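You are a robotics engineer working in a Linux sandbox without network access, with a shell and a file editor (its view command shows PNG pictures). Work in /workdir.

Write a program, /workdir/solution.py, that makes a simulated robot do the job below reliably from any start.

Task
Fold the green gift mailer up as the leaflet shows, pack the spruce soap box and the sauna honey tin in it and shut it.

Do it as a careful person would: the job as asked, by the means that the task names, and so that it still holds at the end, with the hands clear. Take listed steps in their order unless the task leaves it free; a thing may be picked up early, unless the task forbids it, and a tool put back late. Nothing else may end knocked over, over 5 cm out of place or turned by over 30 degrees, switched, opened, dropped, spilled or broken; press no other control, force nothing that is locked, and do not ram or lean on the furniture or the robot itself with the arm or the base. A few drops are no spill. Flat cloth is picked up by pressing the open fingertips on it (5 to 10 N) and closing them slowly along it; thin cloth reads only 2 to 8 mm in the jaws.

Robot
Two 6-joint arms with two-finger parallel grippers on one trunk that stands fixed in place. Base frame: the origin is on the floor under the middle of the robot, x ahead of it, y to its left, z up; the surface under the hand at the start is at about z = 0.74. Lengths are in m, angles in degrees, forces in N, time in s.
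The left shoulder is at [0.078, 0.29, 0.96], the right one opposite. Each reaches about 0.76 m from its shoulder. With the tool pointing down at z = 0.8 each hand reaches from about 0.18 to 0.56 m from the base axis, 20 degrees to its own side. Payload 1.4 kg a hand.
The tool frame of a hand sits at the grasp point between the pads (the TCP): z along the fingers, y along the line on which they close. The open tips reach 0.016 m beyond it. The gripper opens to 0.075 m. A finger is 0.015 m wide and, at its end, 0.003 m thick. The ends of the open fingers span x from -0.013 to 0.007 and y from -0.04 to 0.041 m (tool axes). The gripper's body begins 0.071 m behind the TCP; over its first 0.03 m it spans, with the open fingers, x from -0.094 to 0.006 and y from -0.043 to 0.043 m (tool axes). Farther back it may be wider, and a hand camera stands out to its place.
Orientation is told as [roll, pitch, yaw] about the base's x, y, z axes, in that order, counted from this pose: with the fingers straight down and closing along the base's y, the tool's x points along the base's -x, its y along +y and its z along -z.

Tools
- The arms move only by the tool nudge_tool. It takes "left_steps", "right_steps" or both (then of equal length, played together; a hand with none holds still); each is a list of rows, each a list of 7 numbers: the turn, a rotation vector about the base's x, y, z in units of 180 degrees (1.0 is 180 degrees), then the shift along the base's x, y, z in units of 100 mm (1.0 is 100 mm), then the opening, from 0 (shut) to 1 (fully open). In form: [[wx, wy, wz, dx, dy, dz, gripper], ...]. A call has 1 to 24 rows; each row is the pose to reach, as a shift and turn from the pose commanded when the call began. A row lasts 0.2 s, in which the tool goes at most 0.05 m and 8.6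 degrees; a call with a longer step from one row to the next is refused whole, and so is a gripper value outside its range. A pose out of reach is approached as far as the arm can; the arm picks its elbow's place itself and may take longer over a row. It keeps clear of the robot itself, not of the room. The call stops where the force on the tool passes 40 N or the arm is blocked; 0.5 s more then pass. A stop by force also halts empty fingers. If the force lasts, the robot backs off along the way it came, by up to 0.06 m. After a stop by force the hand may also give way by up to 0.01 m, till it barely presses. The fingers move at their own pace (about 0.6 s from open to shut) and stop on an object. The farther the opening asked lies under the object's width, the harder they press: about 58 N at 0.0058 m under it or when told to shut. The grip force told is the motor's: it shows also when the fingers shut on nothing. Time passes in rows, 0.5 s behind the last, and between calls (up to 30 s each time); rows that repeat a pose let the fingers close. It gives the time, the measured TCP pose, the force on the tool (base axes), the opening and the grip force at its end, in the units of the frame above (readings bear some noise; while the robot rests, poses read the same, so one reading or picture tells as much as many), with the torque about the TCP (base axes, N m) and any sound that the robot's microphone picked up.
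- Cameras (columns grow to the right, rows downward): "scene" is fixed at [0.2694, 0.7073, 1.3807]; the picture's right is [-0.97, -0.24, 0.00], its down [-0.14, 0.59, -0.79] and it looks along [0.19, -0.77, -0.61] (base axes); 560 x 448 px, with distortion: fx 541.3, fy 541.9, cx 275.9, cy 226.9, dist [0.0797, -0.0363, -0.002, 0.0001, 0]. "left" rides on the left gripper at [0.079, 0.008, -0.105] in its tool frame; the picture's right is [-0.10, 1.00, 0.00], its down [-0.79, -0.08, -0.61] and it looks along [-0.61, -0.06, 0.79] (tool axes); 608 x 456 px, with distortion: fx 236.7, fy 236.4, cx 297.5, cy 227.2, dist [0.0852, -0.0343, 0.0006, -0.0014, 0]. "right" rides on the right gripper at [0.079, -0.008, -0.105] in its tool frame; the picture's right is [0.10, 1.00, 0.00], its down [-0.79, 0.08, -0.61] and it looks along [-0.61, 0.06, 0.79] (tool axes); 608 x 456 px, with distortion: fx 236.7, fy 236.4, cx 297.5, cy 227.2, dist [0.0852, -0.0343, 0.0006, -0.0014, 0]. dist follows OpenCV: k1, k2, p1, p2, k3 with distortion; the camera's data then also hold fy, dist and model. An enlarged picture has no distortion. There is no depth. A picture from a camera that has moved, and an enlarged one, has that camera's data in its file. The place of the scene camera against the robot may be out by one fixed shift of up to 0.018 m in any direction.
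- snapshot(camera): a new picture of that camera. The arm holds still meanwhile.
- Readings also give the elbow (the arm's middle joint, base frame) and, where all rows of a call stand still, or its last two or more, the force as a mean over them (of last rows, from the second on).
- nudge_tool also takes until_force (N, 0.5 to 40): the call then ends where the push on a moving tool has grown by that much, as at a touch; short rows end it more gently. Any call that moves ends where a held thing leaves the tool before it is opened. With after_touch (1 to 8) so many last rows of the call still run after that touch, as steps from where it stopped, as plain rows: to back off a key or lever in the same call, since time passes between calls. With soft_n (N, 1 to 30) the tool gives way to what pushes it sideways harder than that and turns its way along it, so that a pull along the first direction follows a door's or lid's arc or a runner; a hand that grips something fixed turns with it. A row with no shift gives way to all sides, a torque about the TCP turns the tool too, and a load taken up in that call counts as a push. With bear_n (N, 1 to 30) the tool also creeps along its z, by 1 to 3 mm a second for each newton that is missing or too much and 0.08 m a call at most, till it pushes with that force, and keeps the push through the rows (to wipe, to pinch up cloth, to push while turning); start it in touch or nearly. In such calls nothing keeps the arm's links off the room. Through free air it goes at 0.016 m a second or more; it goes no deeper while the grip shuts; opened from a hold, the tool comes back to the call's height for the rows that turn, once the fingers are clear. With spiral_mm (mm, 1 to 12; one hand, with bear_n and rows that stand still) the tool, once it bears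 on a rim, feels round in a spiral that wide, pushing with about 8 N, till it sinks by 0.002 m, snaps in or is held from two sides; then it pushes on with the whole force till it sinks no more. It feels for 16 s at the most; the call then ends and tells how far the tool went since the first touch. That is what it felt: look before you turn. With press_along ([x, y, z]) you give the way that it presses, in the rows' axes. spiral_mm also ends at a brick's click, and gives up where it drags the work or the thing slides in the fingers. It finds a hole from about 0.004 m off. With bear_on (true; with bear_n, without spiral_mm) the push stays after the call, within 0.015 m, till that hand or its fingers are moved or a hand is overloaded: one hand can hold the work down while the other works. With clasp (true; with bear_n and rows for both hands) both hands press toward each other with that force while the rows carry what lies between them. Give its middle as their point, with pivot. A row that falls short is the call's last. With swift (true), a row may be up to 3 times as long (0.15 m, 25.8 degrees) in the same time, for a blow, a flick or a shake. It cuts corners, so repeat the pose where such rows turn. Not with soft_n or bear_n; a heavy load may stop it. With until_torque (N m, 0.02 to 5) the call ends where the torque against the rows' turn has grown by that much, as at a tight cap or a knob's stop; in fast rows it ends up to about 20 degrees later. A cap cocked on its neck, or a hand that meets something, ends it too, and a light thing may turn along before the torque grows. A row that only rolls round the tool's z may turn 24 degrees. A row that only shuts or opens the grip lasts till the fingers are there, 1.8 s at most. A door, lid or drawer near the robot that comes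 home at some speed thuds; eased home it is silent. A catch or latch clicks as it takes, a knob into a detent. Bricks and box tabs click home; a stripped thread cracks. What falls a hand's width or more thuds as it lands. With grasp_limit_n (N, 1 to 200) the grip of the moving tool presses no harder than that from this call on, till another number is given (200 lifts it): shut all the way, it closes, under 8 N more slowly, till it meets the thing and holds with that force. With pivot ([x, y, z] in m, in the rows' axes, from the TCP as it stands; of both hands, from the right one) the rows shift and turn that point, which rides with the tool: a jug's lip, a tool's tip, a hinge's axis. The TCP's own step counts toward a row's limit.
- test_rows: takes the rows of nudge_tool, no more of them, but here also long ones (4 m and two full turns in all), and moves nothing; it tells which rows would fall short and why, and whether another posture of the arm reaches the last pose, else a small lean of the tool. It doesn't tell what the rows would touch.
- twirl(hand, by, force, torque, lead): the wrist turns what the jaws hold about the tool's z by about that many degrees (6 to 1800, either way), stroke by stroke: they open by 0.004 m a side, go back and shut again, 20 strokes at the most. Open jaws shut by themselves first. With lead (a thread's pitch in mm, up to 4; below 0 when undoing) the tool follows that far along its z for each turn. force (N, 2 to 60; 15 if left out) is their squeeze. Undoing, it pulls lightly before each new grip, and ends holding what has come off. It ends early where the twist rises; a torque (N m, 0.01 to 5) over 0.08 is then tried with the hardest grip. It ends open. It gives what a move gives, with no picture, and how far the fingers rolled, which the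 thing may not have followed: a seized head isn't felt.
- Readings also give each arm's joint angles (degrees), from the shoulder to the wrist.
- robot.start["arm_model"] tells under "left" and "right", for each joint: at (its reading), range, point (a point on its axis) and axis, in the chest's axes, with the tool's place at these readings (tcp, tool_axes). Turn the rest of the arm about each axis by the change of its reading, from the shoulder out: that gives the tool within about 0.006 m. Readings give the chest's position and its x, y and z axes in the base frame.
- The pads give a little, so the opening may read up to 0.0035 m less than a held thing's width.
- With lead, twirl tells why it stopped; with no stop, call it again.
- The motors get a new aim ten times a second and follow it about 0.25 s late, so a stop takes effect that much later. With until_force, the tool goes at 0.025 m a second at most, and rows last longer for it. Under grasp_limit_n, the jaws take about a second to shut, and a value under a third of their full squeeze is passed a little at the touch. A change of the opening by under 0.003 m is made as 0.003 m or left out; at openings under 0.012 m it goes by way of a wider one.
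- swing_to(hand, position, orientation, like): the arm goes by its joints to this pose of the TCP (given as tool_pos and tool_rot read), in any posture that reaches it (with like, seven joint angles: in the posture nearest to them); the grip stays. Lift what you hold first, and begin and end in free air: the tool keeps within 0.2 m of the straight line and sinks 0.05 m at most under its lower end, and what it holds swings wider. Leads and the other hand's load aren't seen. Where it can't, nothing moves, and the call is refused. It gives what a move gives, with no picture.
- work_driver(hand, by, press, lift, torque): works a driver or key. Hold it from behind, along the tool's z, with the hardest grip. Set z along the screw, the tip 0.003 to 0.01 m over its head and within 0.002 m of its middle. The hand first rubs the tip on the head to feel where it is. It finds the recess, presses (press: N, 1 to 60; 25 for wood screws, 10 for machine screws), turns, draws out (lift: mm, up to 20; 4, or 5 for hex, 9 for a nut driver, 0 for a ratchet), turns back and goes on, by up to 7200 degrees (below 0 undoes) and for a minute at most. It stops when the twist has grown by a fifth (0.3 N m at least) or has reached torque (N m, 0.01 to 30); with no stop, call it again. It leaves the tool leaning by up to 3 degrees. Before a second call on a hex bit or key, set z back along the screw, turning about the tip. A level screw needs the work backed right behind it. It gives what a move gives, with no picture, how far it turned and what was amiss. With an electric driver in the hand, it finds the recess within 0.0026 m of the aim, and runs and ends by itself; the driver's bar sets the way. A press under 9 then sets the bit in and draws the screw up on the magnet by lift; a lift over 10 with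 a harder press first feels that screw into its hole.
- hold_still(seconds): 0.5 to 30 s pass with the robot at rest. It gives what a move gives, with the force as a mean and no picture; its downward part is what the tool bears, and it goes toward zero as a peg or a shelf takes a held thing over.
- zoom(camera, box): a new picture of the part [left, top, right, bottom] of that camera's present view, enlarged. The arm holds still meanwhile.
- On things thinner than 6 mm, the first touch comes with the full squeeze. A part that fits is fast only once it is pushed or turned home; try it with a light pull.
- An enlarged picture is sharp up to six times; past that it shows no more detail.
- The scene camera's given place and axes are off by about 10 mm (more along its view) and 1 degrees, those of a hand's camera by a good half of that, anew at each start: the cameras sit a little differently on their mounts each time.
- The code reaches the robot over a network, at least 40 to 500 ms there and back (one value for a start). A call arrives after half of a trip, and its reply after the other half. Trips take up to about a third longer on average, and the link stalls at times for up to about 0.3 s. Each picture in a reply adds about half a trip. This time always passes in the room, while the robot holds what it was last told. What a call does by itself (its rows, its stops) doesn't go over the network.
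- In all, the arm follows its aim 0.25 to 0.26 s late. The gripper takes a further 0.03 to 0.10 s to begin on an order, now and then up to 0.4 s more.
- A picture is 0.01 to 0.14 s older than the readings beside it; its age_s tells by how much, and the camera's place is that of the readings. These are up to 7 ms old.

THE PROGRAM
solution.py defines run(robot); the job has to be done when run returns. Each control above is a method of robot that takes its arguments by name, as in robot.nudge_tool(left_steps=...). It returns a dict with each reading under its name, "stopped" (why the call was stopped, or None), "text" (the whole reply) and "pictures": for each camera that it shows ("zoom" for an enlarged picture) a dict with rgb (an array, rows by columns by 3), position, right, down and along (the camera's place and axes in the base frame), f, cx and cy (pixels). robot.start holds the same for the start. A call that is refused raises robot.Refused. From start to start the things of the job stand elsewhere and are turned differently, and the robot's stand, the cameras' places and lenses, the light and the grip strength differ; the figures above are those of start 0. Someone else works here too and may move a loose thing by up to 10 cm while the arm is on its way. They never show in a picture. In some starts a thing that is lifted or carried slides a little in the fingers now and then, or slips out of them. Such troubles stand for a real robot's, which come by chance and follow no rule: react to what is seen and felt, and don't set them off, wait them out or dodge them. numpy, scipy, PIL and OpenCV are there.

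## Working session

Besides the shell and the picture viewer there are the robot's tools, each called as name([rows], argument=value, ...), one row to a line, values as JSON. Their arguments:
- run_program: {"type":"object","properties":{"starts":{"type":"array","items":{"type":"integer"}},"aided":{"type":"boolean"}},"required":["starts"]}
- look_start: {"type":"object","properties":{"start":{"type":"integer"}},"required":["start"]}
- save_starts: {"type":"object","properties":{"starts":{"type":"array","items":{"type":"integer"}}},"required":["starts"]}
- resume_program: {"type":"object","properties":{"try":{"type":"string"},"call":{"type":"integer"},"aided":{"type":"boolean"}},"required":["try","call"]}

Start 0 reads:
clock: 0.0
left_tool_pos: [0.3007, 0.1447, 0.973]
left_tool_rot: [-0.5, -0.1, -0.5]
left_ft_force: [-0.9, -0.6, 0.4]
left_ft_torque: [0.01, -0.04, -0.03]
left_grip_width: 0.0751
left_grip_force: 0.0
left_joint angles: [28.5, 11.1, 0.0, 93.9, 74.6, 89.6, 27.9]
left_elbow: [0.122, 0.266, 1.2189]
right_tool_pos: [0.3203, -0.0954, 0.9534]
right_tool_rot: [0.6, -0.2, 0.4]
right_ft_force: [0.0, -0.1, -0.5]
right_ft_torque: [0.05, 0.01, -0.02]
right_grip_width: 0.0751
right_grip_force: 0.0
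right_joint angles: [33.8, 20.6, 0.0, 86.3, 72.7, 89.6, 33.3]
right_elbow: [0.1542, -0.237, 1.2071]
chest position: [0.0001, -0.0001, 0.9601]
chest axes: [[1.0, 0.0, 0.0], [0.0, 1.0, 0.0], [0.0, 0.0, 1.0]]
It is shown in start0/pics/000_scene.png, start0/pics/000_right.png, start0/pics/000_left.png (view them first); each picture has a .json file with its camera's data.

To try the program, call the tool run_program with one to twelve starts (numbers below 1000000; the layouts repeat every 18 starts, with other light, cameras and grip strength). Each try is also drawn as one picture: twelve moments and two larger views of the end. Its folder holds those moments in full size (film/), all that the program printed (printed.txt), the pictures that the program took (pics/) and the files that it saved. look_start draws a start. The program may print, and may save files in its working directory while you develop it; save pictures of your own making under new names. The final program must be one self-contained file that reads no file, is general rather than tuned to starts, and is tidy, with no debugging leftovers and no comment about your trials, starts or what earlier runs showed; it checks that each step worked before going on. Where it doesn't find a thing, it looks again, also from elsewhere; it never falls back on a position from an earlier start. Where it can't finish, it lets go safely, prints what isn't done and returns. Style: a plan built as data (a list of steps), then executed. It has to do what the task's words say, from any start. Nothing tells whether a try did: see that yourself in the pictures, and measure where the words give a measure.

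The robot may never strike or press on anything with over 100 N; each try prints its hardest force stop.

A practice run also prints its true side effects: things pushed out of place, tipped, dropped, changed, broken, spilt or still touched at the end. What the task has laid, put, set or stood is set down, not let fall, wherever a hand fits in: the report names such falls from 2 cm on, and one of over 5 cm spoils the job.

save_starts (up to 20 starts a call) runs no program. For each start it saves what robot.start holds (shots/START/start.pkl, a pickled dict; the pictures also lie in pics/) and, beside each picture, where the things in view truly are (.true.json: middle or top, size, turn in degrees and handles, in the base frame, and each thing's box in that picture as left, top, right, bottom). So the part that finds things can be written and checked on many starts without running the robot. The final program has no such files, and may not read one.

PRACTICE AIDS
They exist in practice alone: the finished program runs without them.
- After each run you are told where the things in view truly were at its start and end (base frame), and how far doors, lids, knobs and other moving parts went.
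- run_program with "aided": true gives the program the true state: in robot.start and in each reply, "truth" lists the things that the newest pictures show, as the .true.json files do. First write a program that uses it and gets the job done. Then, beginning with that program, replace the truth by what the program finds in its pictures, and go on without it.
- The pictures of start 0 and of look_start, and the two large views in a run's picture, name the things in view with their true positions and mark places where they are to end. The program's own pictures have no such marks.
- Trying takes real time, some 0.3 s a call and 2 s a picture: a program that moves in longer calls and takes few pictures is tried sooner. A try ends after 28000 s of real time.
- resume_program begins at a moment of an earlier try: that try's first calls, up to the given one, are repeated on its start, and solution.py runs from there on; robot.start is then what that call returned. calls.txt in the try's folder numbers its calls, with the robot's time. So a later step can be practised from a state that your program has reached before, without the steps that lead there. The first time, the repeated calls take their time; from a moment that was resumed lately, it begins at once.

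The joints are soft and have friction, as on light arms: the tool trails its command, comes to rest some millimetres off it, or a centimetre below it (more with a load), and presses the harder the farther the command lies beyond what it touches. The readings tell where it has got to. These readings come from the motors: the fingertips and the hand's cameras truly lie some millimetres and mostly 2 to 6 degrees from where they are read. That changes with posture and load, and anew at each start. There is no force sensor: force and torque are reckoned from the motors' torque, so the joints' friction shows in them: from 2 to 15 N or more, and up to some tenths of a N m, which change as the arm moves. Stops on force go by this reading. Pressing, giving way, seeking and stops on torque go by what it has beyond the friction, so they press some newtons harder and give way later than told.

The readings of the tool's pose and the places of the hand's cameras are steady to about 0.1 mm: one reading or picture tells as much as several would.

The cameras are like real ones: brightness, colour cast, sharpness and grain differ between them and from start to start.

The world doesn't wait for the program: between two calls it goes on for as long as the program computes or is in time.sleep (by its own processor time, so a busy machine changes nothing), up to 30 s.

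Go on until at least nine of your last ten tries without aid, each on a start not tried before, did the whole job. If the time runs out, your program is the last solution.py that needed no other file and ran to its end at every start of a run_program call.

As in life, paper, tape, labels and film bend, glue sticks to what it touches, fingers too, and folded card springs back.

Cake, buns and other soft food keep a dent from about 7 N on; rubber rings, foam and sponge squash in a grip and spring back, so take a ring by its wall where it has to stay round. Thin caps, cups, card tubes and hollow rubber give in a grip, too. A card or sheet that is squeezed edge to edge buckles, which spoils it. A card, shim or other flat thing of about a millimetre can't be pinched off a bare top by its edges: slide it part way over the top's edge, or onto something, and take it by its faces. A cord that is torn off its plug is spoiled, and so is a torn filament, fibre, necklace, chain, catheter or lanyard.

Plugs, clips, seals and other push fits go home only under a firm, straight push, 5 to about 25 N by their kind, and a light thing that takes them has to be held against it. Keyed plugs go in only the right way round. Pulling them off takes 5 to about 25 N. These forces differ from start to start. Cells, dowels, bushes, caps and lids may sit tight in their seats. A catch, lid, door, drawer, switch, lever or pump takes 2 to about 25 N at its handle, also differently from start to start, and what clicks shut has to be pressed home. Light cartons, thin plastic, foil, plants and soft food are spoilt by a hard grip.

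```bash
cd /workdir; ls -laR . | head -50; cat start0/pics/*.json; nproc; python3 -V
```

```text
.:
total 16
drwxr-xr-x  4 agent agent 4096 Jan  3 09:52 .
drwxr-xr-x 22 root  root  4096 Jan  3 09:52 ..
drwxr-xr-x  2 agent agent 4096 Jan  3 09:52 pics
drwxr-xr-x  3 agent agent 4096 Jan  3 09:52 start0

./pics:
total 8
drwxr-xr-x 2 agent agent 4096 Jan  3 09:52 .
drwxr-xr-x 4 agent agent 4096 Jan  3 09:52 ..

./start0:
total 12
drwxr-xr-x 3 agent agent 4096 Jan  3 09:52 .
drwxr-xr-x 4 agent agent 4096 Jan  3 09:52 ..
drwxr-xr-x 2 agent agent 4096 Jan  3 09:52 pics

./start0/pics:
total 1248
drwxr-xr-x 2 agent agent   4096 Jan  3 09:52 .
drwxr-xr-x 3 agent agent   4096 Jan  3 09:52 ..
-rw-r--r-- 1 agent agent    279 Jan  1  1970 000_left.json
-rw-r--r-- 1 agent agent 453605 Jan  1  1970 000_left.png
-rw-r--r-- 1 agent agent    277 Jan  1  1970 000_right.json
-rw-r--r-- 1 agent agent 365231 Jan  1  1970 000_right.png
-rw-r--r-- 1 agent agent    275 Jan  1  1970 000_scene.json
-rw-r--r-- 1 agent agent 434129 Jan  1  1970 000_scene.png
{"position": [0.2216, 0.1531, 1.0773], "right": [0.1052, 0.9945, -0.0071], "down": [0.7858, -0.0787, 0.6135], "along": [0.6095, -0.0701, -0.7896], "f": 236.7, "cx": 297.5, "cy": 227.2, "fy": 236.4, "dist": [0.0852, -0.0343, 0.0006, -0.0014, 0], "model": "radial", "age_s": 0.029}{"position": [0.2412, -0.1052, 1.0582], "right": [-0.1061, 0.9942, 0.0122], "down": [0.785, 0.0762, 0.6148], "along": [0.6103, 0.0749, -0.7886], "f": 236.7, "cx": 297.5, "cy": 227.2, "fy": 236.4, "dist": [0.0852, -0.0343, 0.0006, -0.0014, 0], "model": "radial", "age_s": 0.023}{"position": [0.2694, 0.7073, 1.3807], "right": [-0.9717, -0.2361, 0.0], "down": [-0.1433, 0.59, -0.7946], "along": [0.1876, -0.7721, -0.6072], "f": 541.3, "cx": 275.9, "cy": 226.9, "fy": 541.9, "dist":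 [0.0797, -0.0363, -0.002, 0.0001, 0], "model": "radial", "age_s": 0.017}2
Python 3.13.15
```

View /workdir/start0/pics/000_scene.png

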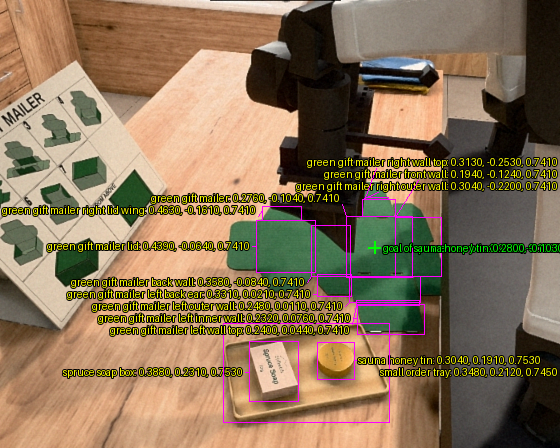

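View /workdir/start0/pics/000_right.png

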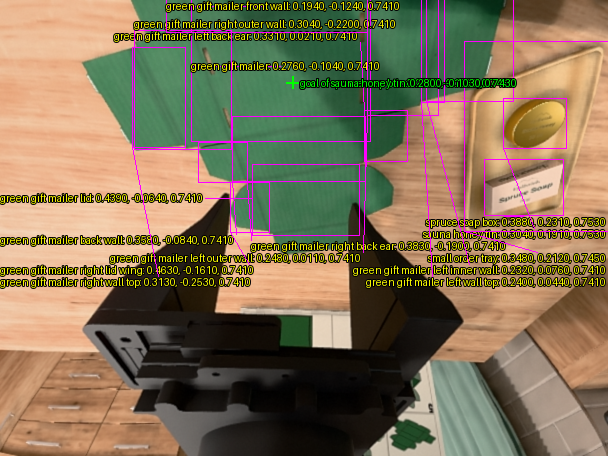

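View /workdir/start0/pics/000_left.png

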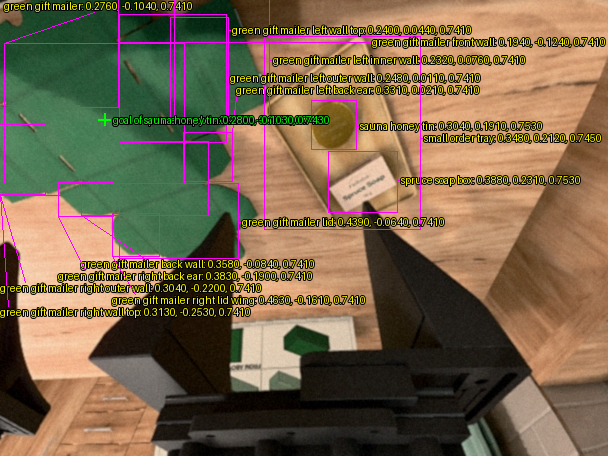

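save_starts(starts=[0,1,2,3,4,5,6,7,8,9,10,11,12,13,14,15,16,17])

```text
shots/0: start.pkl, pics/000_scene.true.json, pics/000_right.true.json, pics/000_left.true.json
shots/1: start.pkl, pics/000_scene.true.json, pics/000_right.true.json, pics/000_left.true.json
shots/2: start.pkl, pics/000_scene.true.json, pics/000_right.true.json, pics/000_left.true.json
shots/3: start.pkl, pics/000_scene.true.json, pics/000_right.true.json, pics/000_left.true.json
shots/4: start.pkl, pics/000_scene.true.json, pics/000_right.true.json, pics/000_left.true.json
shots/5: start.pkl, pics/000_scene.true.json, pics/000_right.true.json, pics/000_left.true.json
shots/6: start.pkl, pics/000_scene.true.json, pics/000_right.true.json, pics/000_left.true.json
shots/7: start.pkl, pics/000_scene.true.json, pics/000_right.true.json, pics/000_left.true.json
shots/8: start.pkl, pics/000_scene.true.json, pics/000_right.true.json, pics/000_left.true.json
shots/9: start.pkl, pics/000_scene.true.json, pics/000_right.true.json, pics/000_left.true.json
shots/10: start.pkl, pics/000_scene.true.json, pics/000_right.true.json, pics/000_left.true.json
shots/11: start.pkl, pics/000_scene.true.json, pics/000_right.true.json, pics/000_left.true.json
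shots/12: start.pkl, pics/000_scene.true.json, pics/000_right.true.json, pics/000_left.true.json
shots/13: start.pkl, pics/000_scene.true.json, pics/000_right.true.json, pics/000_left.true.json
shots/14: start.pkl, pics/000_scene.true.json, pics/000_right.true.json, pics/000_left.true.json
shots/15: start.pkl, pics/000_scene.true.json, pics/000_right.true.json, pics/000_left.true.json
shots/16: start.pkl, pics/000_scene.true.json, pics/000_right.true.json, pics/000_left.true.json
shots/17: start.pkl, pics/000_scene.true.json, pics/000_right.true.json, pics/000_left.true.json
```

```bash
cd /workdir; ls shots/0 shots/0/pics; cat shots/0/pics/000_scene.true.json; python3 -c "
import pickle
s=pickle.load(open('shots/0/start.pkl','rb'))
for k,v in s.items():
    if k=='pictures':
        for c,p in v.items(): print(c,{a:(b if a!='rgb' else b.shape) for a,b in p.items()})
    else: print(k,v)
"
```

```text
shots/0:
pics
start.pkl

shots/0/pics:
000_left.json
000_left.png
000_left.true.json
000_right.json
000_right.png
000_right.true.json
000_scene.json
000_scene.png
000_scene.true.json
{"time_s": 0.0, "things": [{"name": "green gift mailer", "centre": [0.276, -0.104, 0.741], "size": [0.176, 0.108, 0.003], "yaw": -76.0, "tilt": 0, "foot_top_z": [0.74, 0.743], "box": [346, 216, 412, 277]}, {"name": "spruce soap box", "centre": [0.388, 0.231, 0.753], "size": [0.08, 0.05, 0.019], "yaw": 119.0, "tilt": 0, "foot_top_z": [0.744, 0.763], "box": [249, 341, 298, 401]}, {"name": "green gift mailer inside", "top": [0.28, -0.103, 0.743], "size": [0.132, 0.081], "yaw": -76.0}, {"name": "sauna honey tin", "centre": [0.304, 0.191, 0.753], "size": [0.054, 0.054, 0.018], "yaw": 109.0, "tilt": 0, "foot_top_z": [0.744, 0.762], "box": [317, 342, 354, 379]}, {"name": "green gift mailer back wall",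 "centre": [0.358, -0.084, 0.741], "moves": "turns", "axis": [0.24, -0.97, 0.0], "pivot": [0.329, -0.092, 0.741], "now": -0.0, "shut_open": [90.0, 0.0], "box": [311, 225, 350, 276]}, {"name": "green gift mailer right back ear", "centre": [0.383, -0.19, 0.741], "handles": [[0.383, -0.209, 0.741]], "moves": "turns", "axis": [-0.97, -0.24, 0.0], "pivot": [0.379, -0.167, 0.741], "now": 0.0, "shut_open": [90.0, 0.0]}, {"name": "green gift mailer left back ear", "centre": [0.331, 0.021, 0.741], "handles": [[0.323, 0.038, 0.741]], "moves": "turns", "axis": [0.97, 0.24, 0.0], "pivot": [0.339, -0.002, 0.741], "now": 0.0, "shut_open": [90.0, 0.0], "box": [317, 274, 351, 296]}, {"name": "small order tray", "centre": [0.348, 0.212, 0.745], "size": [0.13, 0.22, 0.011], "yaw": 115.0, "tilt": 0, "foot_top_z": [0.74, 0.751], "box": [223, 323, 389, 422]}, {"name": "green gift mailer lid", "centre": [0.439, -0.064, 0.741], "moves": "turns", "axis": [0.24, -0.97, 0.0], "pivot": [0.388, -0.077, 0.741], "now": -0.0, "shut_open": [90.0, 0.0], "box": [256, 220, 315, 272]}, {"name": "green gift mailer right outer wall", "centre": [0.304, -0.22, 0.741], "moves": "turns", "axis": [-0.97, -0.24, 0.0], "pivot": [0.297, -0.19, 0.741], "now": -0.0, "shut_open": [90.0, 0.0], "box": [362, 199, 395, 216]}, {"name": "green gift mailer front wall", "centre": [0.194, -0.124, 0.741], "moves": "turns", "axis": [-0.24, 0.97, 0.0], "pivot": [0.224, -0.117, 0.741], "now": 0.0, "shut_open": [90.0, 0.0], "box": [395, 217, 441, 276]}, {"name": "green gift mailer left outer wall", "centre": [0.248, 0.011, 0.741], "moves": "turns", "axis": [0.97, 0.24, 0.0], "pivot": [0.255, -0.019, 0.741], "now": -0.0, "shut_open": [90.0, 0.0], "box": [349, 276, 420, 302]}, {"name": "green gift mailer left inner wall", "centre": [0.232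, 0.076, 0.741], "handles": [[0.226, 0.098, 0.741]], "moves": "turns", "axis": [0.97, 0.24, 0.0], "pivot": [0.239, 0.047, 0.741], "now": 0.0, "shut_open": [90.0, 0.0], "box": [357, 304, 424, 334]}, {"name": "green gift mailer left wall top", "centre": [0.24, 0.044, 0.741], "moves": "turns", "axis": [0.97, 0.24, 0.0], "pivot": [0.24, 0.041, 0.741], "now": 0.0, "shut_open": [90.0, 0.0], "box": [356, 300, 419, 305]}, {"name": "green gift mailer right lid wing", "centre": [0.463, -0.161, 0.741], "handles": [[0.478, -0.179, 0.741]], "moves": "turns", "axis": [-0.97, -0.24, 0.0], "pivot": [0.455, -0.14, 0.741], "now": 0.0, "shut_open": [90.0, 0.0], "box": [262, 206, 301, 220]}, {"name": "green gift mailer right wall top", "centre": [0.313, -0.253, 0.741], "moves": "turns", "axis": [-0.97, -0.24, 0.0], "pivot": [0.312, -0.249, 0.741], "now": 0.0, "shut_open": [90.0, 0.0], "box": [365, 197, 388, 199]}]}stopped None
text clock: 0.0
left_tool_pos: [0.3007, 0.1447, 0.973]
left_tool_rot: [-0.5, -0.1, -0.5]
left_ft_force: [-0.9, -0.6, 0.4]
left_ft_torque: [0.01, -0.04, -0.03]
left_grip_width: 0.0751
left_grip_force: 0.0
left_joint angles: [28.5, 11.1, 0.0, 93.9, 74.6, 89.6, 27.9]
left_elbow: [0.122, 0.266, 1.2189]
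right_tool_pos: [0.3203, -0.0954, 0.9534]
right_tool_rot: [0.6, -0.2, 0.4]
right_ft_force: [0.0, -0.1, -0.5]
right_ft_torque: [0.05, 0.01, -0.02]
right_grip_width: 0.0751
right_grip_force: 0.0
right_joint angles: [33.8, 20.6, 0.0, 86.3, 72.7, 89.6, 33.3]
right_elbow: [0.1542, -0.237, 1.2071]
chest position: [0.0001, -0.0001, 0.9601]
chest axes: [[1.0, 0.0, 0.0], [0.0, 1.0, 0.0], [0.0, 0.0, 1.0]]
clock 0.0
left_tool_pos [0.3007, 0.1447, 0.973]
left_tool_rot [-0.5, -0.1, -0.5]
left_ft_force [-0.9, -0.6, 0.4]
left_ft_torque [0.01, -0.04, -0.03]
left_grip_width 0.0751
left_grip_force 0.0
left_joint angles [28.5, 11.1, 0.0, 93.9, 74.6, 89.6, 27.9]
left_elbow [0.122, 0.266, 1.2189]
right_tool_pos [0.3203, -0.0954, 0.9534]
right_tool_rot [0.6, -0.2, 0.4]
right_ft_force [0.0, -0.1, -0.5]
right_ft_torque [0.05, 0.01, -0.02]
right_grip_width 0.0751
right_grip_force 0.0
right_joint angles [33.8, 20.6, 0.0, 86.3, 72.7, 89.6, 33.3]
right_elbow [0.1542, -0.237, 1.2071]
chest position [0.0001, -0.0001, 0.9601]
chest axes [[1.0, 0.0, 0.0], [0.0, 1.0, 0.0], [0.0, 0.0, 1.0]]
scene {'position': array([0.2694, 0.7073, 1.3807]), 'right': array([-0.9717, -0.2361,  0.    ]), 'down': array([-0.1433,  0.59  , -0.7946]), 'along': array([ 0.1876, -0.7721, -0.6072]), 'f': 541.3, 'cx': 275.9, 'cy': 226.9, 'fy': 541.9, 'dist': array([ 0.0797, -0.0363, -0.002 ,  0.0001,  0.    ]), 'model': 'radial', 'age_s': 0.017, 'rgb': (448, 560, 3)}
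right {'position': array([ 0.2412, -0.1052,  1.0582]), 'right': array([-0.1061,  0.9942,  0.0122]), 'down': array([0.785 , 0.0762, 0.6148]), 'along': array([ 0.6103,  0.0749, -0.7886]), 'f': 236.7, 'cx': 297.5, 'cy': 227.2, 'fy': 236.4, 'dist': array([ 0.0852, -0.0343,  0.0006, -0.0014,  0.    ]), 'model': 'radial', 'age_s': 0.023, 'rgb': (456, 608, 3)}
left {'position': array([0.2216, 0.1531, 1.0773]), 'right': array([ 0.1052,  0.9945, -0.0071]), 'down': array([ 0.7858, -0.0787,  0.6135]), 'along': array([ 0.6095, -0.0701, -0.7896]), 'f': 236.7, 'cx': 297.5, 'cy': 227.2, 'fy': 236.4, 'dist': array([ 0.0852, -0.0343,  0.0006, -0.0014,  0.    ]), 'model': 'radial', 'age_s': 0.029, 'rgb': (456, 608, 3)}
arm_model {'left': {'at': [28.46, 11.14, 0.0, 93.93, 74.6, 89.62, 27.93], 'range': [[-148.0, 173.0], [-88.0, 118.0], [0.0, 0.0], [2.0, 175.0], [-88.0, 88.0], [2.0, 178.0], [-118.0, 118.0]], 'point': [[0.06, 0.3, -0.0409], [0.0776, 0.2904, 0.0], [0.0776, 0.2904, 0.0], [0.1224, 0.2661, 0.259], [0.3441, 0.146, 0.2532], [0.3792, 0.127, 0.1795], [0.3446, 0.1455, 0.1439]], 'axis': [[0.0, 0.0, -1.0], [0.4765, 0.8792, 0.0], [0.0, 0.0, 0.0], [0.4765, 0.8792, 0.0], [0.4765, 0.8792, 0.0], [0.8792, -0.4765, 0.0056], [-0.0018, 0.0084, 1.0]], 'slides': [False, False, False, False, False, False, False], 'tcp': [0.3008, 0.1448, 0.0129], 'tool_axes': [[-1.0, 0.0092, -0.0018], [0.0092, 0.9999, -0.0084], [0.0018, -0.0084, -1.0]]}, 'right': {'at': [33.76, 20.57, 0.0, 86.27, 72.67, 89.57, 33.34], 'range': [[-148.0, 173.0], [-88.0, 118.0], [0.0, 0.0], [2.0, 175.0], [-88.0, 88.0], [2.0, 178.0], [-118.0, 118.0]], 'point': [[0.06, -0.3, -0.0409], [0.0766, -0.2889, 0.0], [0.0766, -0.2889, 0.0], [0.1537, -0.2373, 0.2472], [0.3631, -0.0974, 0.2336], [0.3965, -0.0751, 0.16], [0.3638, -0.0966, 0.1244]],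 'axis': [[0.0, 0.0, 1.0], [-0.5557, 0.8314, 0.0], [0.0, 0.0, 0.0], [-0.5557, 0.8314, 0.0], [-0.5557, 0.8314, 0.0], [-0.8314, -0.5557, -0.0087], [0.003, 0.0111, -0.9999]], 'slides': [False, False, False, False, False, False, False], 'tcp': [0.3202, -0.0955, -0.0068], 'tool_axes': [[-1.0, -0.0072, -0.0031], [-0.0073, 0.9999, 0.0111], [0.003, 0.0111, -0.9999]]}}
```

```bash
cd /workdir; mkdir -p v; python3 -c "
import pickle, numpy as np
from PIL import Image
ims=[pickle.load(open(f'shots/{i}/start.pkl','rb'))['pictures']['scene']['rgb'] for i in range(18)]
for k in range(2):
    rows=[np.hstack(ims[k*9+r*3:k*9+r*3+3]) for r in range(3)]
    Image.fromarray(np.vstack(rows)).save(f'v/scenes{k}.png')
"
python3 - <<'E'
import json,pickle
for i in range(18):
    T={}
    for c in ['scene','left','right']:
        for t in json.load(open(f'/workdir/shots/{i}/pics/000_{c}.true.json'))['things']: T[t['name']]=t
    s=pickle.load(open(f'/workdir/shots/{i}/start.pkl','rb'))
    print(i, s['pictures']['scene']['position'], s['left_tool_pos'], s['right_tool_pos'])
    for n,t in T.items():
        if 'moves' not in t: print('   ',n,t.get('centre',t.get('top')),t['size'],t['yaw'])
E
```

```text
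0 [0.2694 0.7073 1.3807] [0.3007, 0.1447, 0.973] [0.3203, -0.0954, 0.9534]
    green gift mailer [0.276, -0.104, 0.741] [0.176, 0.108, 0.003] -76.0
    spruce soap box [0.388, 0.231, 0.753] [0.08, 0.05, 0.019] 119.0
    green gift mailer inside [0.28, -0.103, 0.743] [0.132, 0.081] -76.0
    sauna honey tin [0.304, 0.191, 0.753] [0.054, 0.054, 0.018] 109.0
    small order tray [0.348, 0.212, 0.745] [0.13, 0.22, 0.011] 115.0
1 [0.2352 0.5905 1.6094] [0.2804, 0.4329, 0.9524] [0.2976, -0.1518, 1.0162]
    green gift mailer [0.377, -0.184, 0.741] [0.176, 0.108, 0.003] -67.0
    spruce soap box [0.517, 0.135, 0.753] [0.08, 0.05, 0.019] 101.0
    green gift mailer inside [0.381, -0.182, 0.743] [0.132, 0.081] -67.0
    sauna honey tin [0.425, 0.123, 0.753] [0.054, 0.054, 0.018] 91.0
    water jug [0.485, 0.67, 0.912] [0.173, 0.12, 0.145] -70.0
2 [ 0.3713 -0.6457  1.4611] [0.3312, 0.5178, 0.9539] [0.3546, -0.1738, 0.9527]
    green gift mailer [0.302, -0.144, 0.741] [0.176, 0.108, 0.003] -89.0
    spruce soap box [0.436, 0.164, 0.753] [0.08, 0.05, 0.019] 46.0
    green gift mailer inside [0.306, -0.144, 0.743] [0.132, 0.081] -89.0
    sauna honey tin [0.374, 0.233, 0.753] [0.054, 0.054, 0.018] 36.0
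    water jug [0.485, 0.72, 0.912] [0.173, 0.12, 0.145] -70.0
3 [ 0.0775 -0.9428  1.675 ] [0.3473, 0.4929, 0.9531] [0.3, -0.1463, 1.0227]
    green gift mailer [0.271, -0.176, 0.741] [0.176, 0.108, 0.003] -124.0
    spruce soap box [0.436, 0.218, 0.753] [0.08, 0.05, 0.019] 150.0
    green gift mailer inside [0.275, -0.178, 0.743] [0.132, 0.081] -124.0
    sauna honey tin [0.383, 0.141, 0.753] [0.054, 0.054, 0.018] 140.0
    water jug [0.385, 0.67, 0.912] [0.173, 0.12, 0.145] -70.0
4 [ 0.1536 -0.7804  1.3943] [0.3142, 0.1169, 0.9526] [0.3076, -0.1292, 1.0064]
    green gift mailer [0.296, -0.153, 0.741] [0.176, 0.108, 0.003] -62.0
    spruce soap box [0.368, 0.132, 0.753] [0.08, 0.05, 0.019] -5.0
    green gift mailer inside [0.299, -0.151, 0.743] [0.132, 0.081] -62.0
    sauna honey tin [0.383, 0.224, 0.753] [0.054, 0.054, 0.018] -15.0
    small order tray [0.375, 0.176, 0.745] [0.13, 0.22, 0.011] -9.0
5 [0.2362 0.8346 1.38  ] [0.2979, 0.2584, 0.9871] [0.2722, -0.0194, 0.9772]
    green gift mailer [0.277, -0.071, 0.741] [0.176, 0.108, 0.003] -64.0
    spruce soap box [0.413, 0.25, 0.753] [0.08, 0.05, 0.019] 34.0
    green gift mailer inside [0.28, -0.069, 0.743] [0.132, 0.081] -64.0
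    sauna honey tin [0.367, 0.331, 0.753] [0.054, 0.054, 0.018] 24.0
    small order tray [0.391, 0.289, 0.745] [0.13, 0.22, 0.011] 30.0
6 [0.1037 0.6801 1.4448] [0.3241, 0.2247, 0.9913] [0.2703, -0.0439, 0.9525]
    green gift mailer [0.256, -0.075, 0.741] [0.176, 0.108, 0.003] -86.0
    spruce soap box [0.312, 0.234, 0.753] [0.08, 0.05, 0.019] 23.0
    green gift mailer inside [0.26, -0.075, 0.743] [0.132, 0.081] -86.0
    sauna honey tin [0.282, 0.322, 0.753] [0.054, 0.054, 0.018] 13.0
    small order tray [0.297, 0.277, 0.745] [0.13, 0.22, 0.011] 19.0
7 [0.1468 0.6718 1.4493] [0.3481, 0.1863, 0.9526] [0.3112, -0.1203, 0.9802]
    green gift mailer [0.251, -0.126, 0.741] [0.176, 0.108, 0.003] -80.0
    spruce soap box [0.311, 0.267, 0.753] [0.08, 0.05, 0.019] -80.0
    green gift mailer inside [0.255, -0.125, 0.743] [0.132, 0.081] -80.0
    sauna honey tin [0.403, 0.278, 0.753] [0.054, 0.054, 0.018] -90.0
    small order tray [0.356, 0.272, 0.745] [0.13, 0.22, 0.011] -84.0
8 [ 0.284  -0.7533  1.4506] [0.3228, 0.09, 0.9529] [0.3599, -0.2281, 0.9527]
    green gift mailer [0.216, -0.218, 0.741] [0.176, 0.108, 0.003] -102.0
    spruce soap box [0.29, 0.154, 0.753] [0.08, 0.05, 0.019] -40.0
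    green gift mailer inside [0.22, -0.219, 0.743] [0.132, 0.081] -102.0
    sauna honey tin [0.355, 0.221, 0.753] [0.054, 0.054, 0.018] -50.0
    small order tray [0.322, 0.186, 0.745] [0.13, 0.22, 0.011] -44.0
9 [0.2609 0.5126 1.6959] [0.2884, 0.4142, 0.9874] [0.3278, -0.2199, 0.9524]
    green gift mailer [0.376, -0.231, 0.741] [0.176, 0.108, 0.003] -76.0
    spruce soap box [0.473, 0.122, 0.753] [0.08, 0.05, 0.019] -99.0
    green gift mailer inside [0.38, -0.23, 0.743] [0.132, 0.081] -76.0
    sauna honey tin [0.563, 0.101, 0.753] [0.054, 0.054, 0.018] -109.0
10 [ 0.1511 -0.5548  1.5399] [0.3151, 0.1108, 0.9531] [0.3452, -0.1914, 0.9529]
    green gift mailer [0.305, -0.172, 0.741] [0.176, 0.108, 0.003] -117.0
    spruce soap box [0.327, 0.246, 0.753] [0.08, 0.05, 0.019] -125.0
    green gift mailer inside [0.308, -0.174, 0.743] [0.132, 0.081] -117.0
    sauna honey tin [0.4, 0.188, 0.753] [0.054, 0.054, 0.018] -135.0
    small order tray [0.362, 0.218, 0.745] [0.13, 0.22, 0.011] -129.0
11 [ 0.0586 -0.8328  1.6574] [0.3084, 0.133, 1.0005] [0.3593, -0.1631, 0.9539]
    green gift mailer [0.372, -0.132, 0.741] [0.176, 0.108, 0.003] -99.0
    spruce soap box [0.311, 0.17, 0.753] [0.08, 0.05, 0.019] -54.0
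    green gift mailer inside [0.376, -0.132, 0.743] [0.132, 0.081] -99.0
    sauna honey tin [0.39, 0.219, 0.753] [0.054, 0.054, 0.018] -64.0
    small order tray [0.349, 0.193, 0.745] [0.13, 0.22, 0.011] -58.0
12 [ 0.2747 -0.5407  1.5686] [0.3094, 0.2475, 0.998] [0.2916, -0.4119, 0.985]
    green gift mailer [0.388, -0.031, 0.741] [0.176, 0.108, 0.003] -112.0
    spruce soap box [0.525, 0.338, 0.753] [0.08, 0.05, 0.019] -114.0
    green gift mailer inside [0.392, -0.033, 0.743] [0.132, 0.081] -112.0
    sauna honey tin [0.607, 0.294, 0.753] [0.054, 0.054, 0.018] -124.0
    small order tray [0.565, 0.317, 0.745] [0.13, 0.22, 0.011] -118.0
13 [ 0.1532 -0.7115  1.3844] [0.3, 0.1457, 1.0098] [0.3142, -0.1118, 0.9531]
    green gift mailer [0.351, -0.133, 0.741] [0.176, 0.108, 0.003] -106.0
    spruce soap box [0.27, 0.183, 0.753] [0.08, 0.05, 0.019] -91.0
    green gift mailer inside [0.355, -0.134, 0.743] [0.132, 0.081] -106.0
    sauna honey tin [0.363, 0.175, 0.753] [0.054, 0.054, 0.018] -101.0
    small order tray [0.315, 0.179, 0.745] [0.13, 0.22, 0.011] -95.0
14 [0.285  1.051  1.5962] [0.3169, 0.2392, 1.017] [0.3237, -0.0857, 0.953]
    green gift mailer [0.301, -0.071, 0.741] [0.176, 0.108, 0.003] -77.0
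    spruce soap box [0.384, 0.279, 0.753] [0.08, 0.05, 0.019] -129.0
    green gift mailer inside [0.305, -0.07, 0.743] [0.132, 0.081] -77.0
    sauna honey tin [0.452, 0.216, 0.753] [0.054, 0.054, 0.018] -139.0
15 [0.1621 0.568  1.5974] [0.2626, 0.4622, 0.9753] [0.3126, -0.1172, 0.9531]
    green gift mailer [0.429, -0.152, 0.741] [0.176, 0.108, 0.003] -126.0
    spruce soap box [0.507, 0.226, 0.753] [0.08, 0.05, 0.019] 101.0
    green gift mailer inside [0.432, -0.154, 0.743] [0.132, 0.081] -126.0
    sauna honey tin [0.415, 0.214, 0.753] [0.054, 0.054, 0.018] 91.0
16 [ 0.294  -0.4854  1.562 ] [0.3655, 0.232, 0.9526] [0.2652, -0.0816, 1.0045]
    green gift mailer [0.284, -0.105, 0.741] [0.176, 0.108, 0.003] -79.0
    spruce soap box [0.294, 0.262, 0.753] [0.08, 0.05, 0.019] -99.0
    green gift mailer inside [0.287, -0.104, 0.743] [0.132, 0.081] -79.0
    sauna honey tin [0.385, 0.24, 0.753] [0.054, 0.054, 0.018] -109.0
    small order tray [0.338, 0.251, 0.745] [0.13, 0.22, 0.011] -103.0
17 [ 0.1063 -0.583   1.4846] [0.3547, 0.4884, 0.9513] [0.3026, -0.141, 1.0005]
    green gift mailer [0.384, -0.171, 0.741] [0.176, 0.108, 0.003] -88.0
    spruce soap box [0.39, 0.144, 0.753] [0.08, 0.05, 0.019] -112.0
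    green gift mailer inside [0.388, -0.171, 0.743] [0.132, 0.081] -88.0
    sauna honey tin [0.474, 0.103, 0.753] [0.054, 0.054, 0.018] -122.0
    water jug [0.485, 0.67, 0.912] [0.173, 0.12, 0.145] -70.0
```

View /workdir/v/scenes0.png

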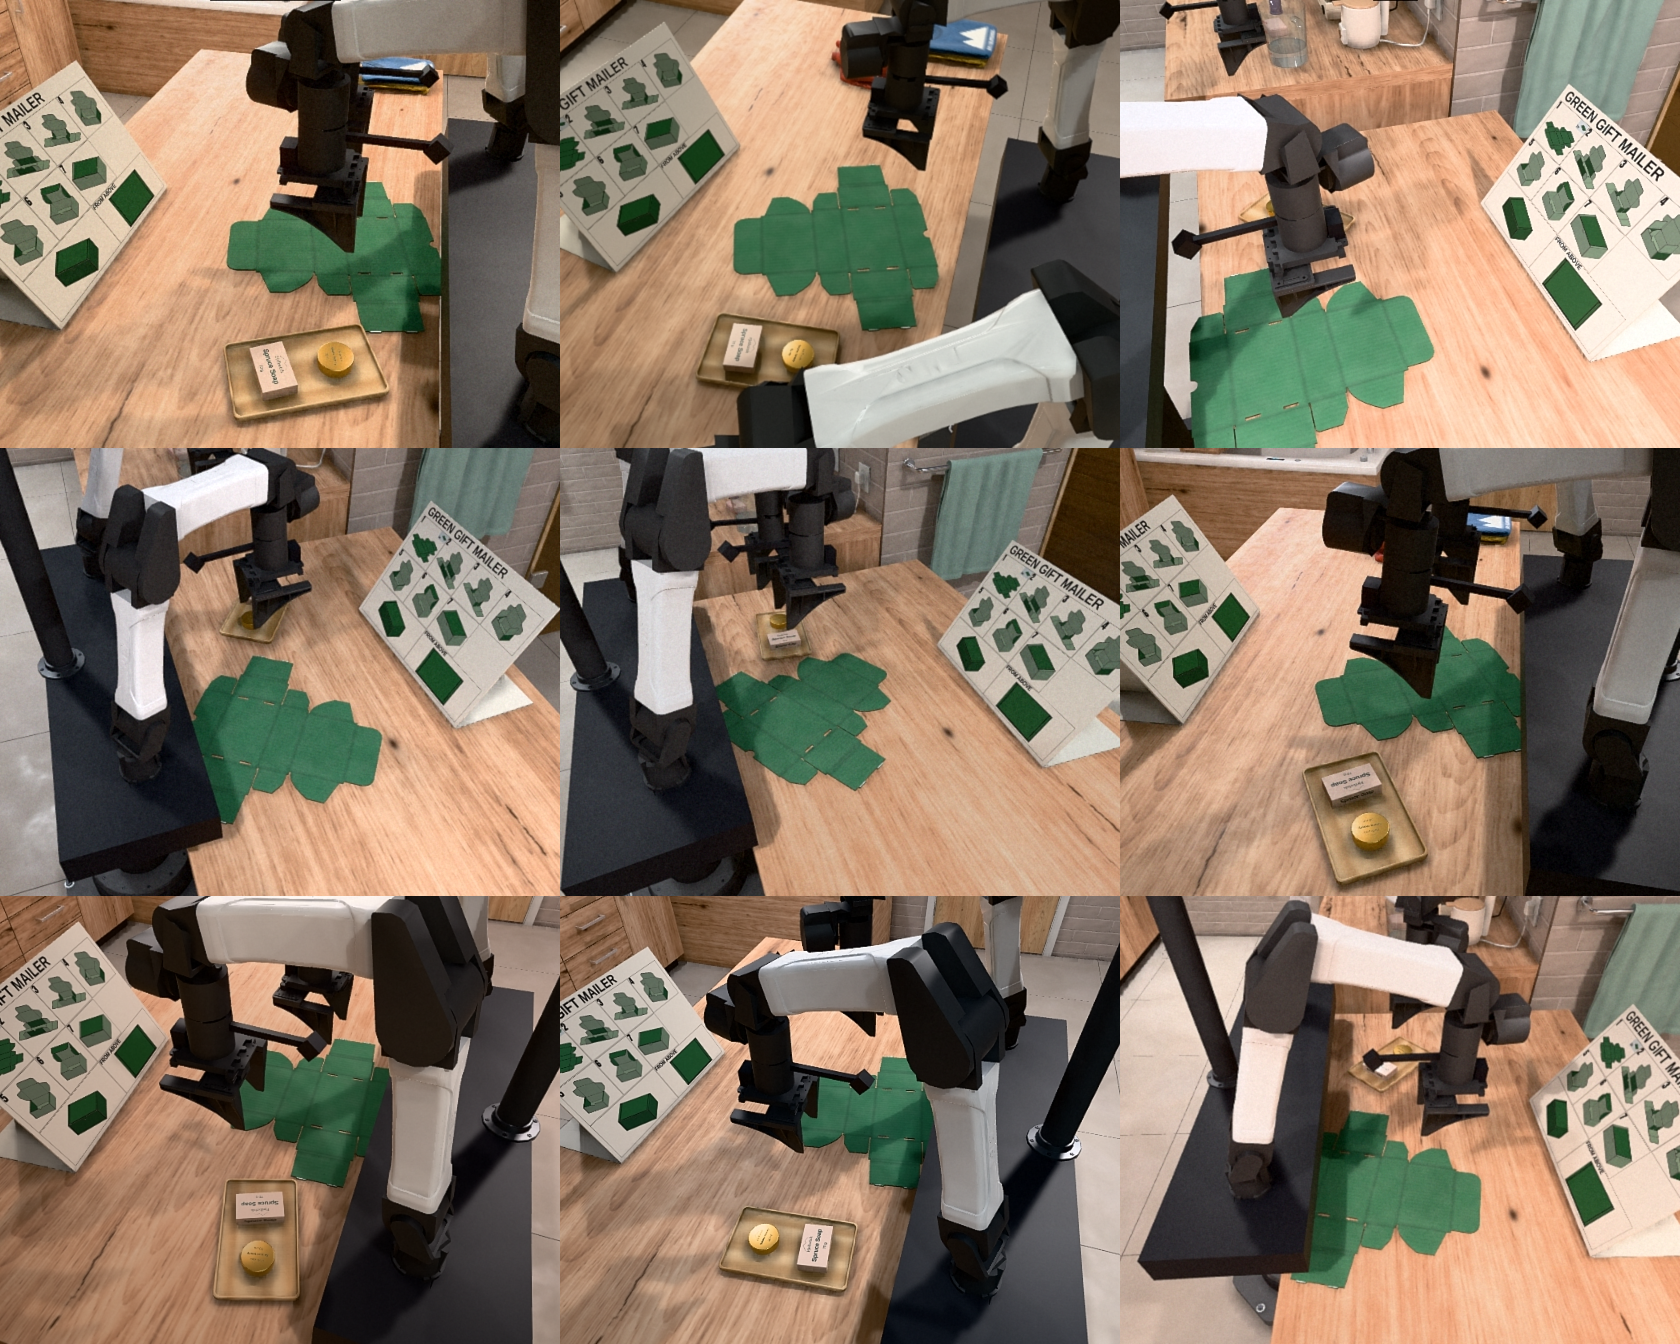

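View /workdir/v/scenes1.png

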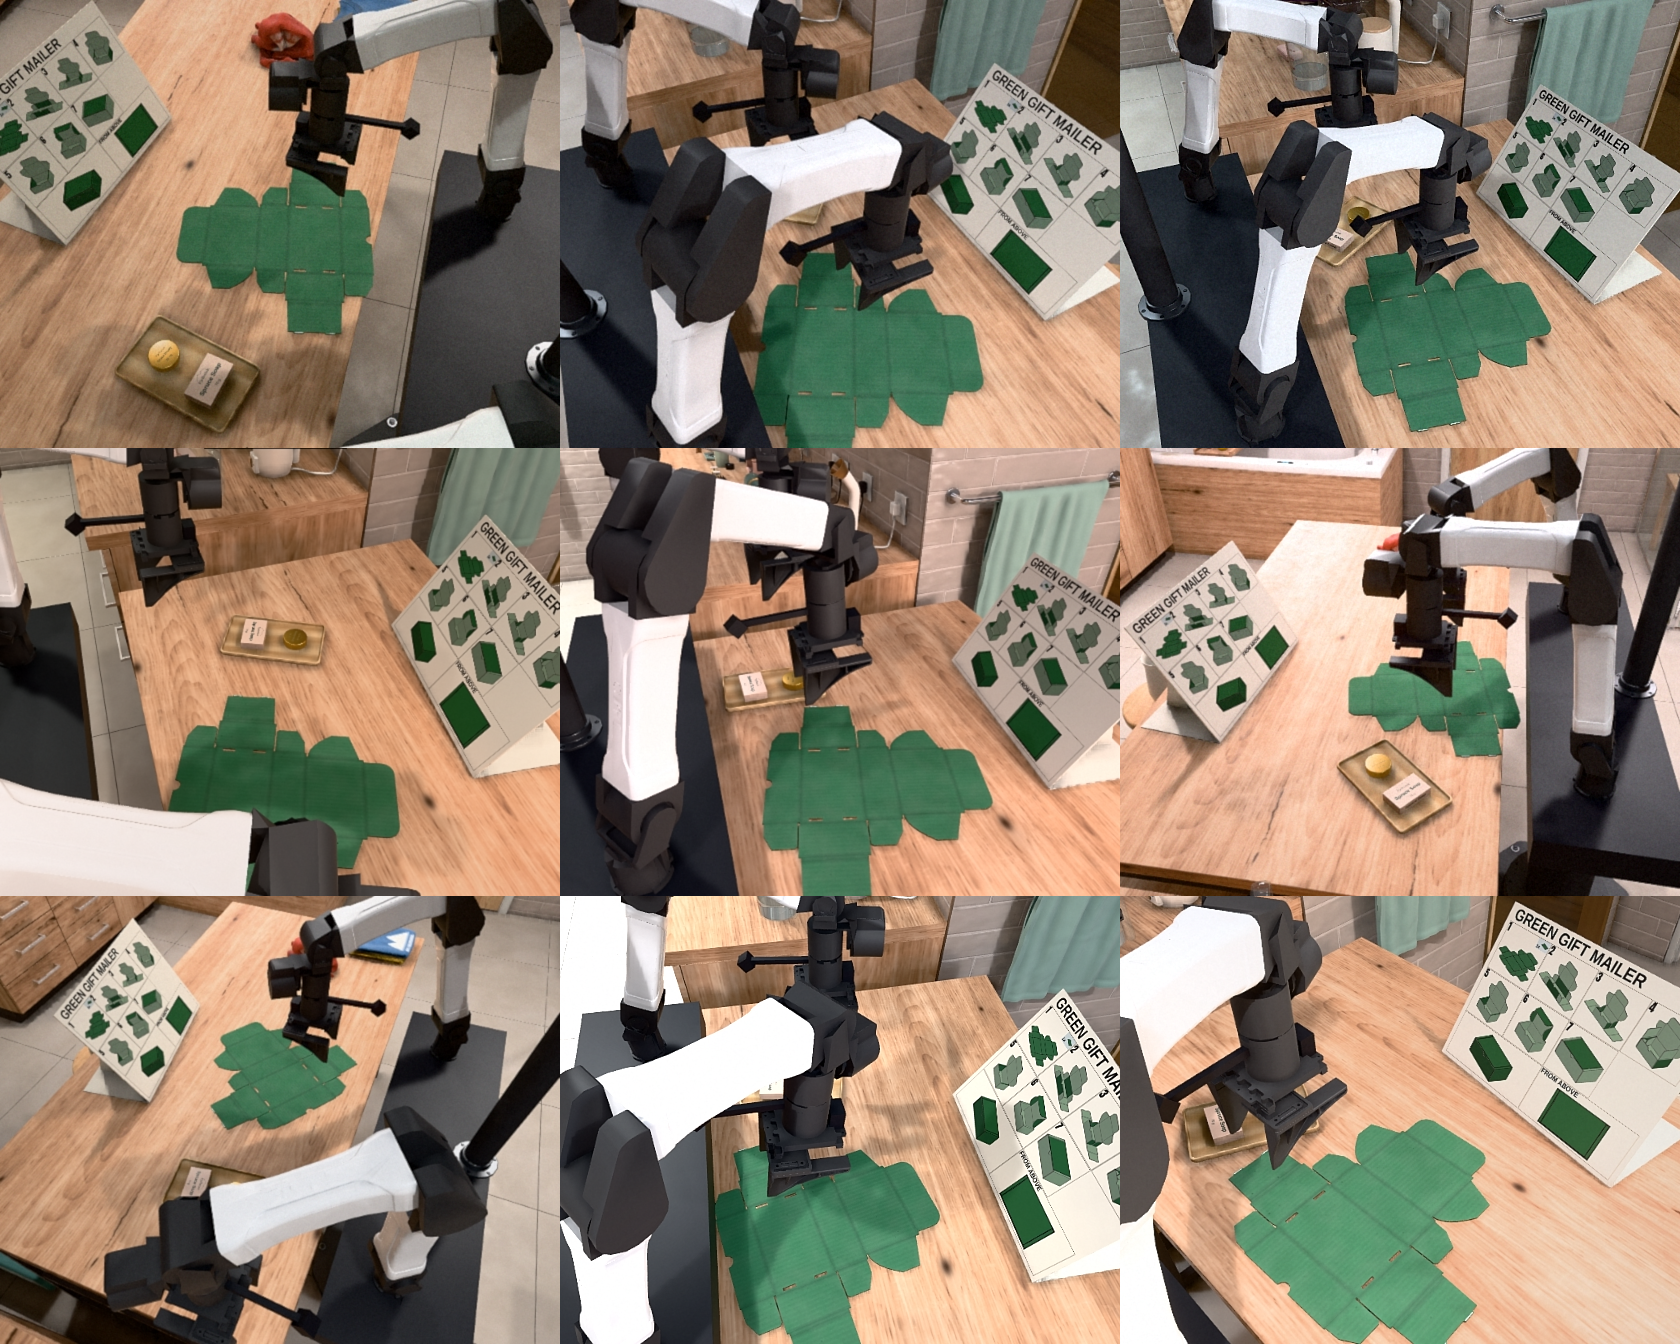

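```bash
cd /workdir; cat > solution.py <<'E'
import numpy as np, pickle
from PIL import Image
def run(robot):
    print(robot.start.keys())
    for t in robot.start.get('truth',[]): print(t)
    for i,b in enumerate([[320,0,560,290],[345,20,475,124],[420,50,550,154],[325,90,455,194],[380,120,510,224],[460,80,560,180]]):
        r=robot.zoom(camera='scene',box=b)
        Image.fromarray(r['pictures']['zoom']['rgb']).save(f'z{i}.png')
        print(r['pictures']['zoom']['rgb'].shape)
    print(r['text'])
    r=robot.nudge_tool(right_steps=[[0,0,0,0,0,0.4,0],[0,0,0,0,0,0.8,0]])
    print(r['text']); print(r.keys(), r['pictures'].keys())
    r=robot.zoom(camera='scene',box=[90,200,430,448])
    Image.fromarray(r['pictures']['zoom']['rgb']).save(f'blank.png')
    for t in r.get('truth',[]): print(t)
E
```

```text
(no output)
```

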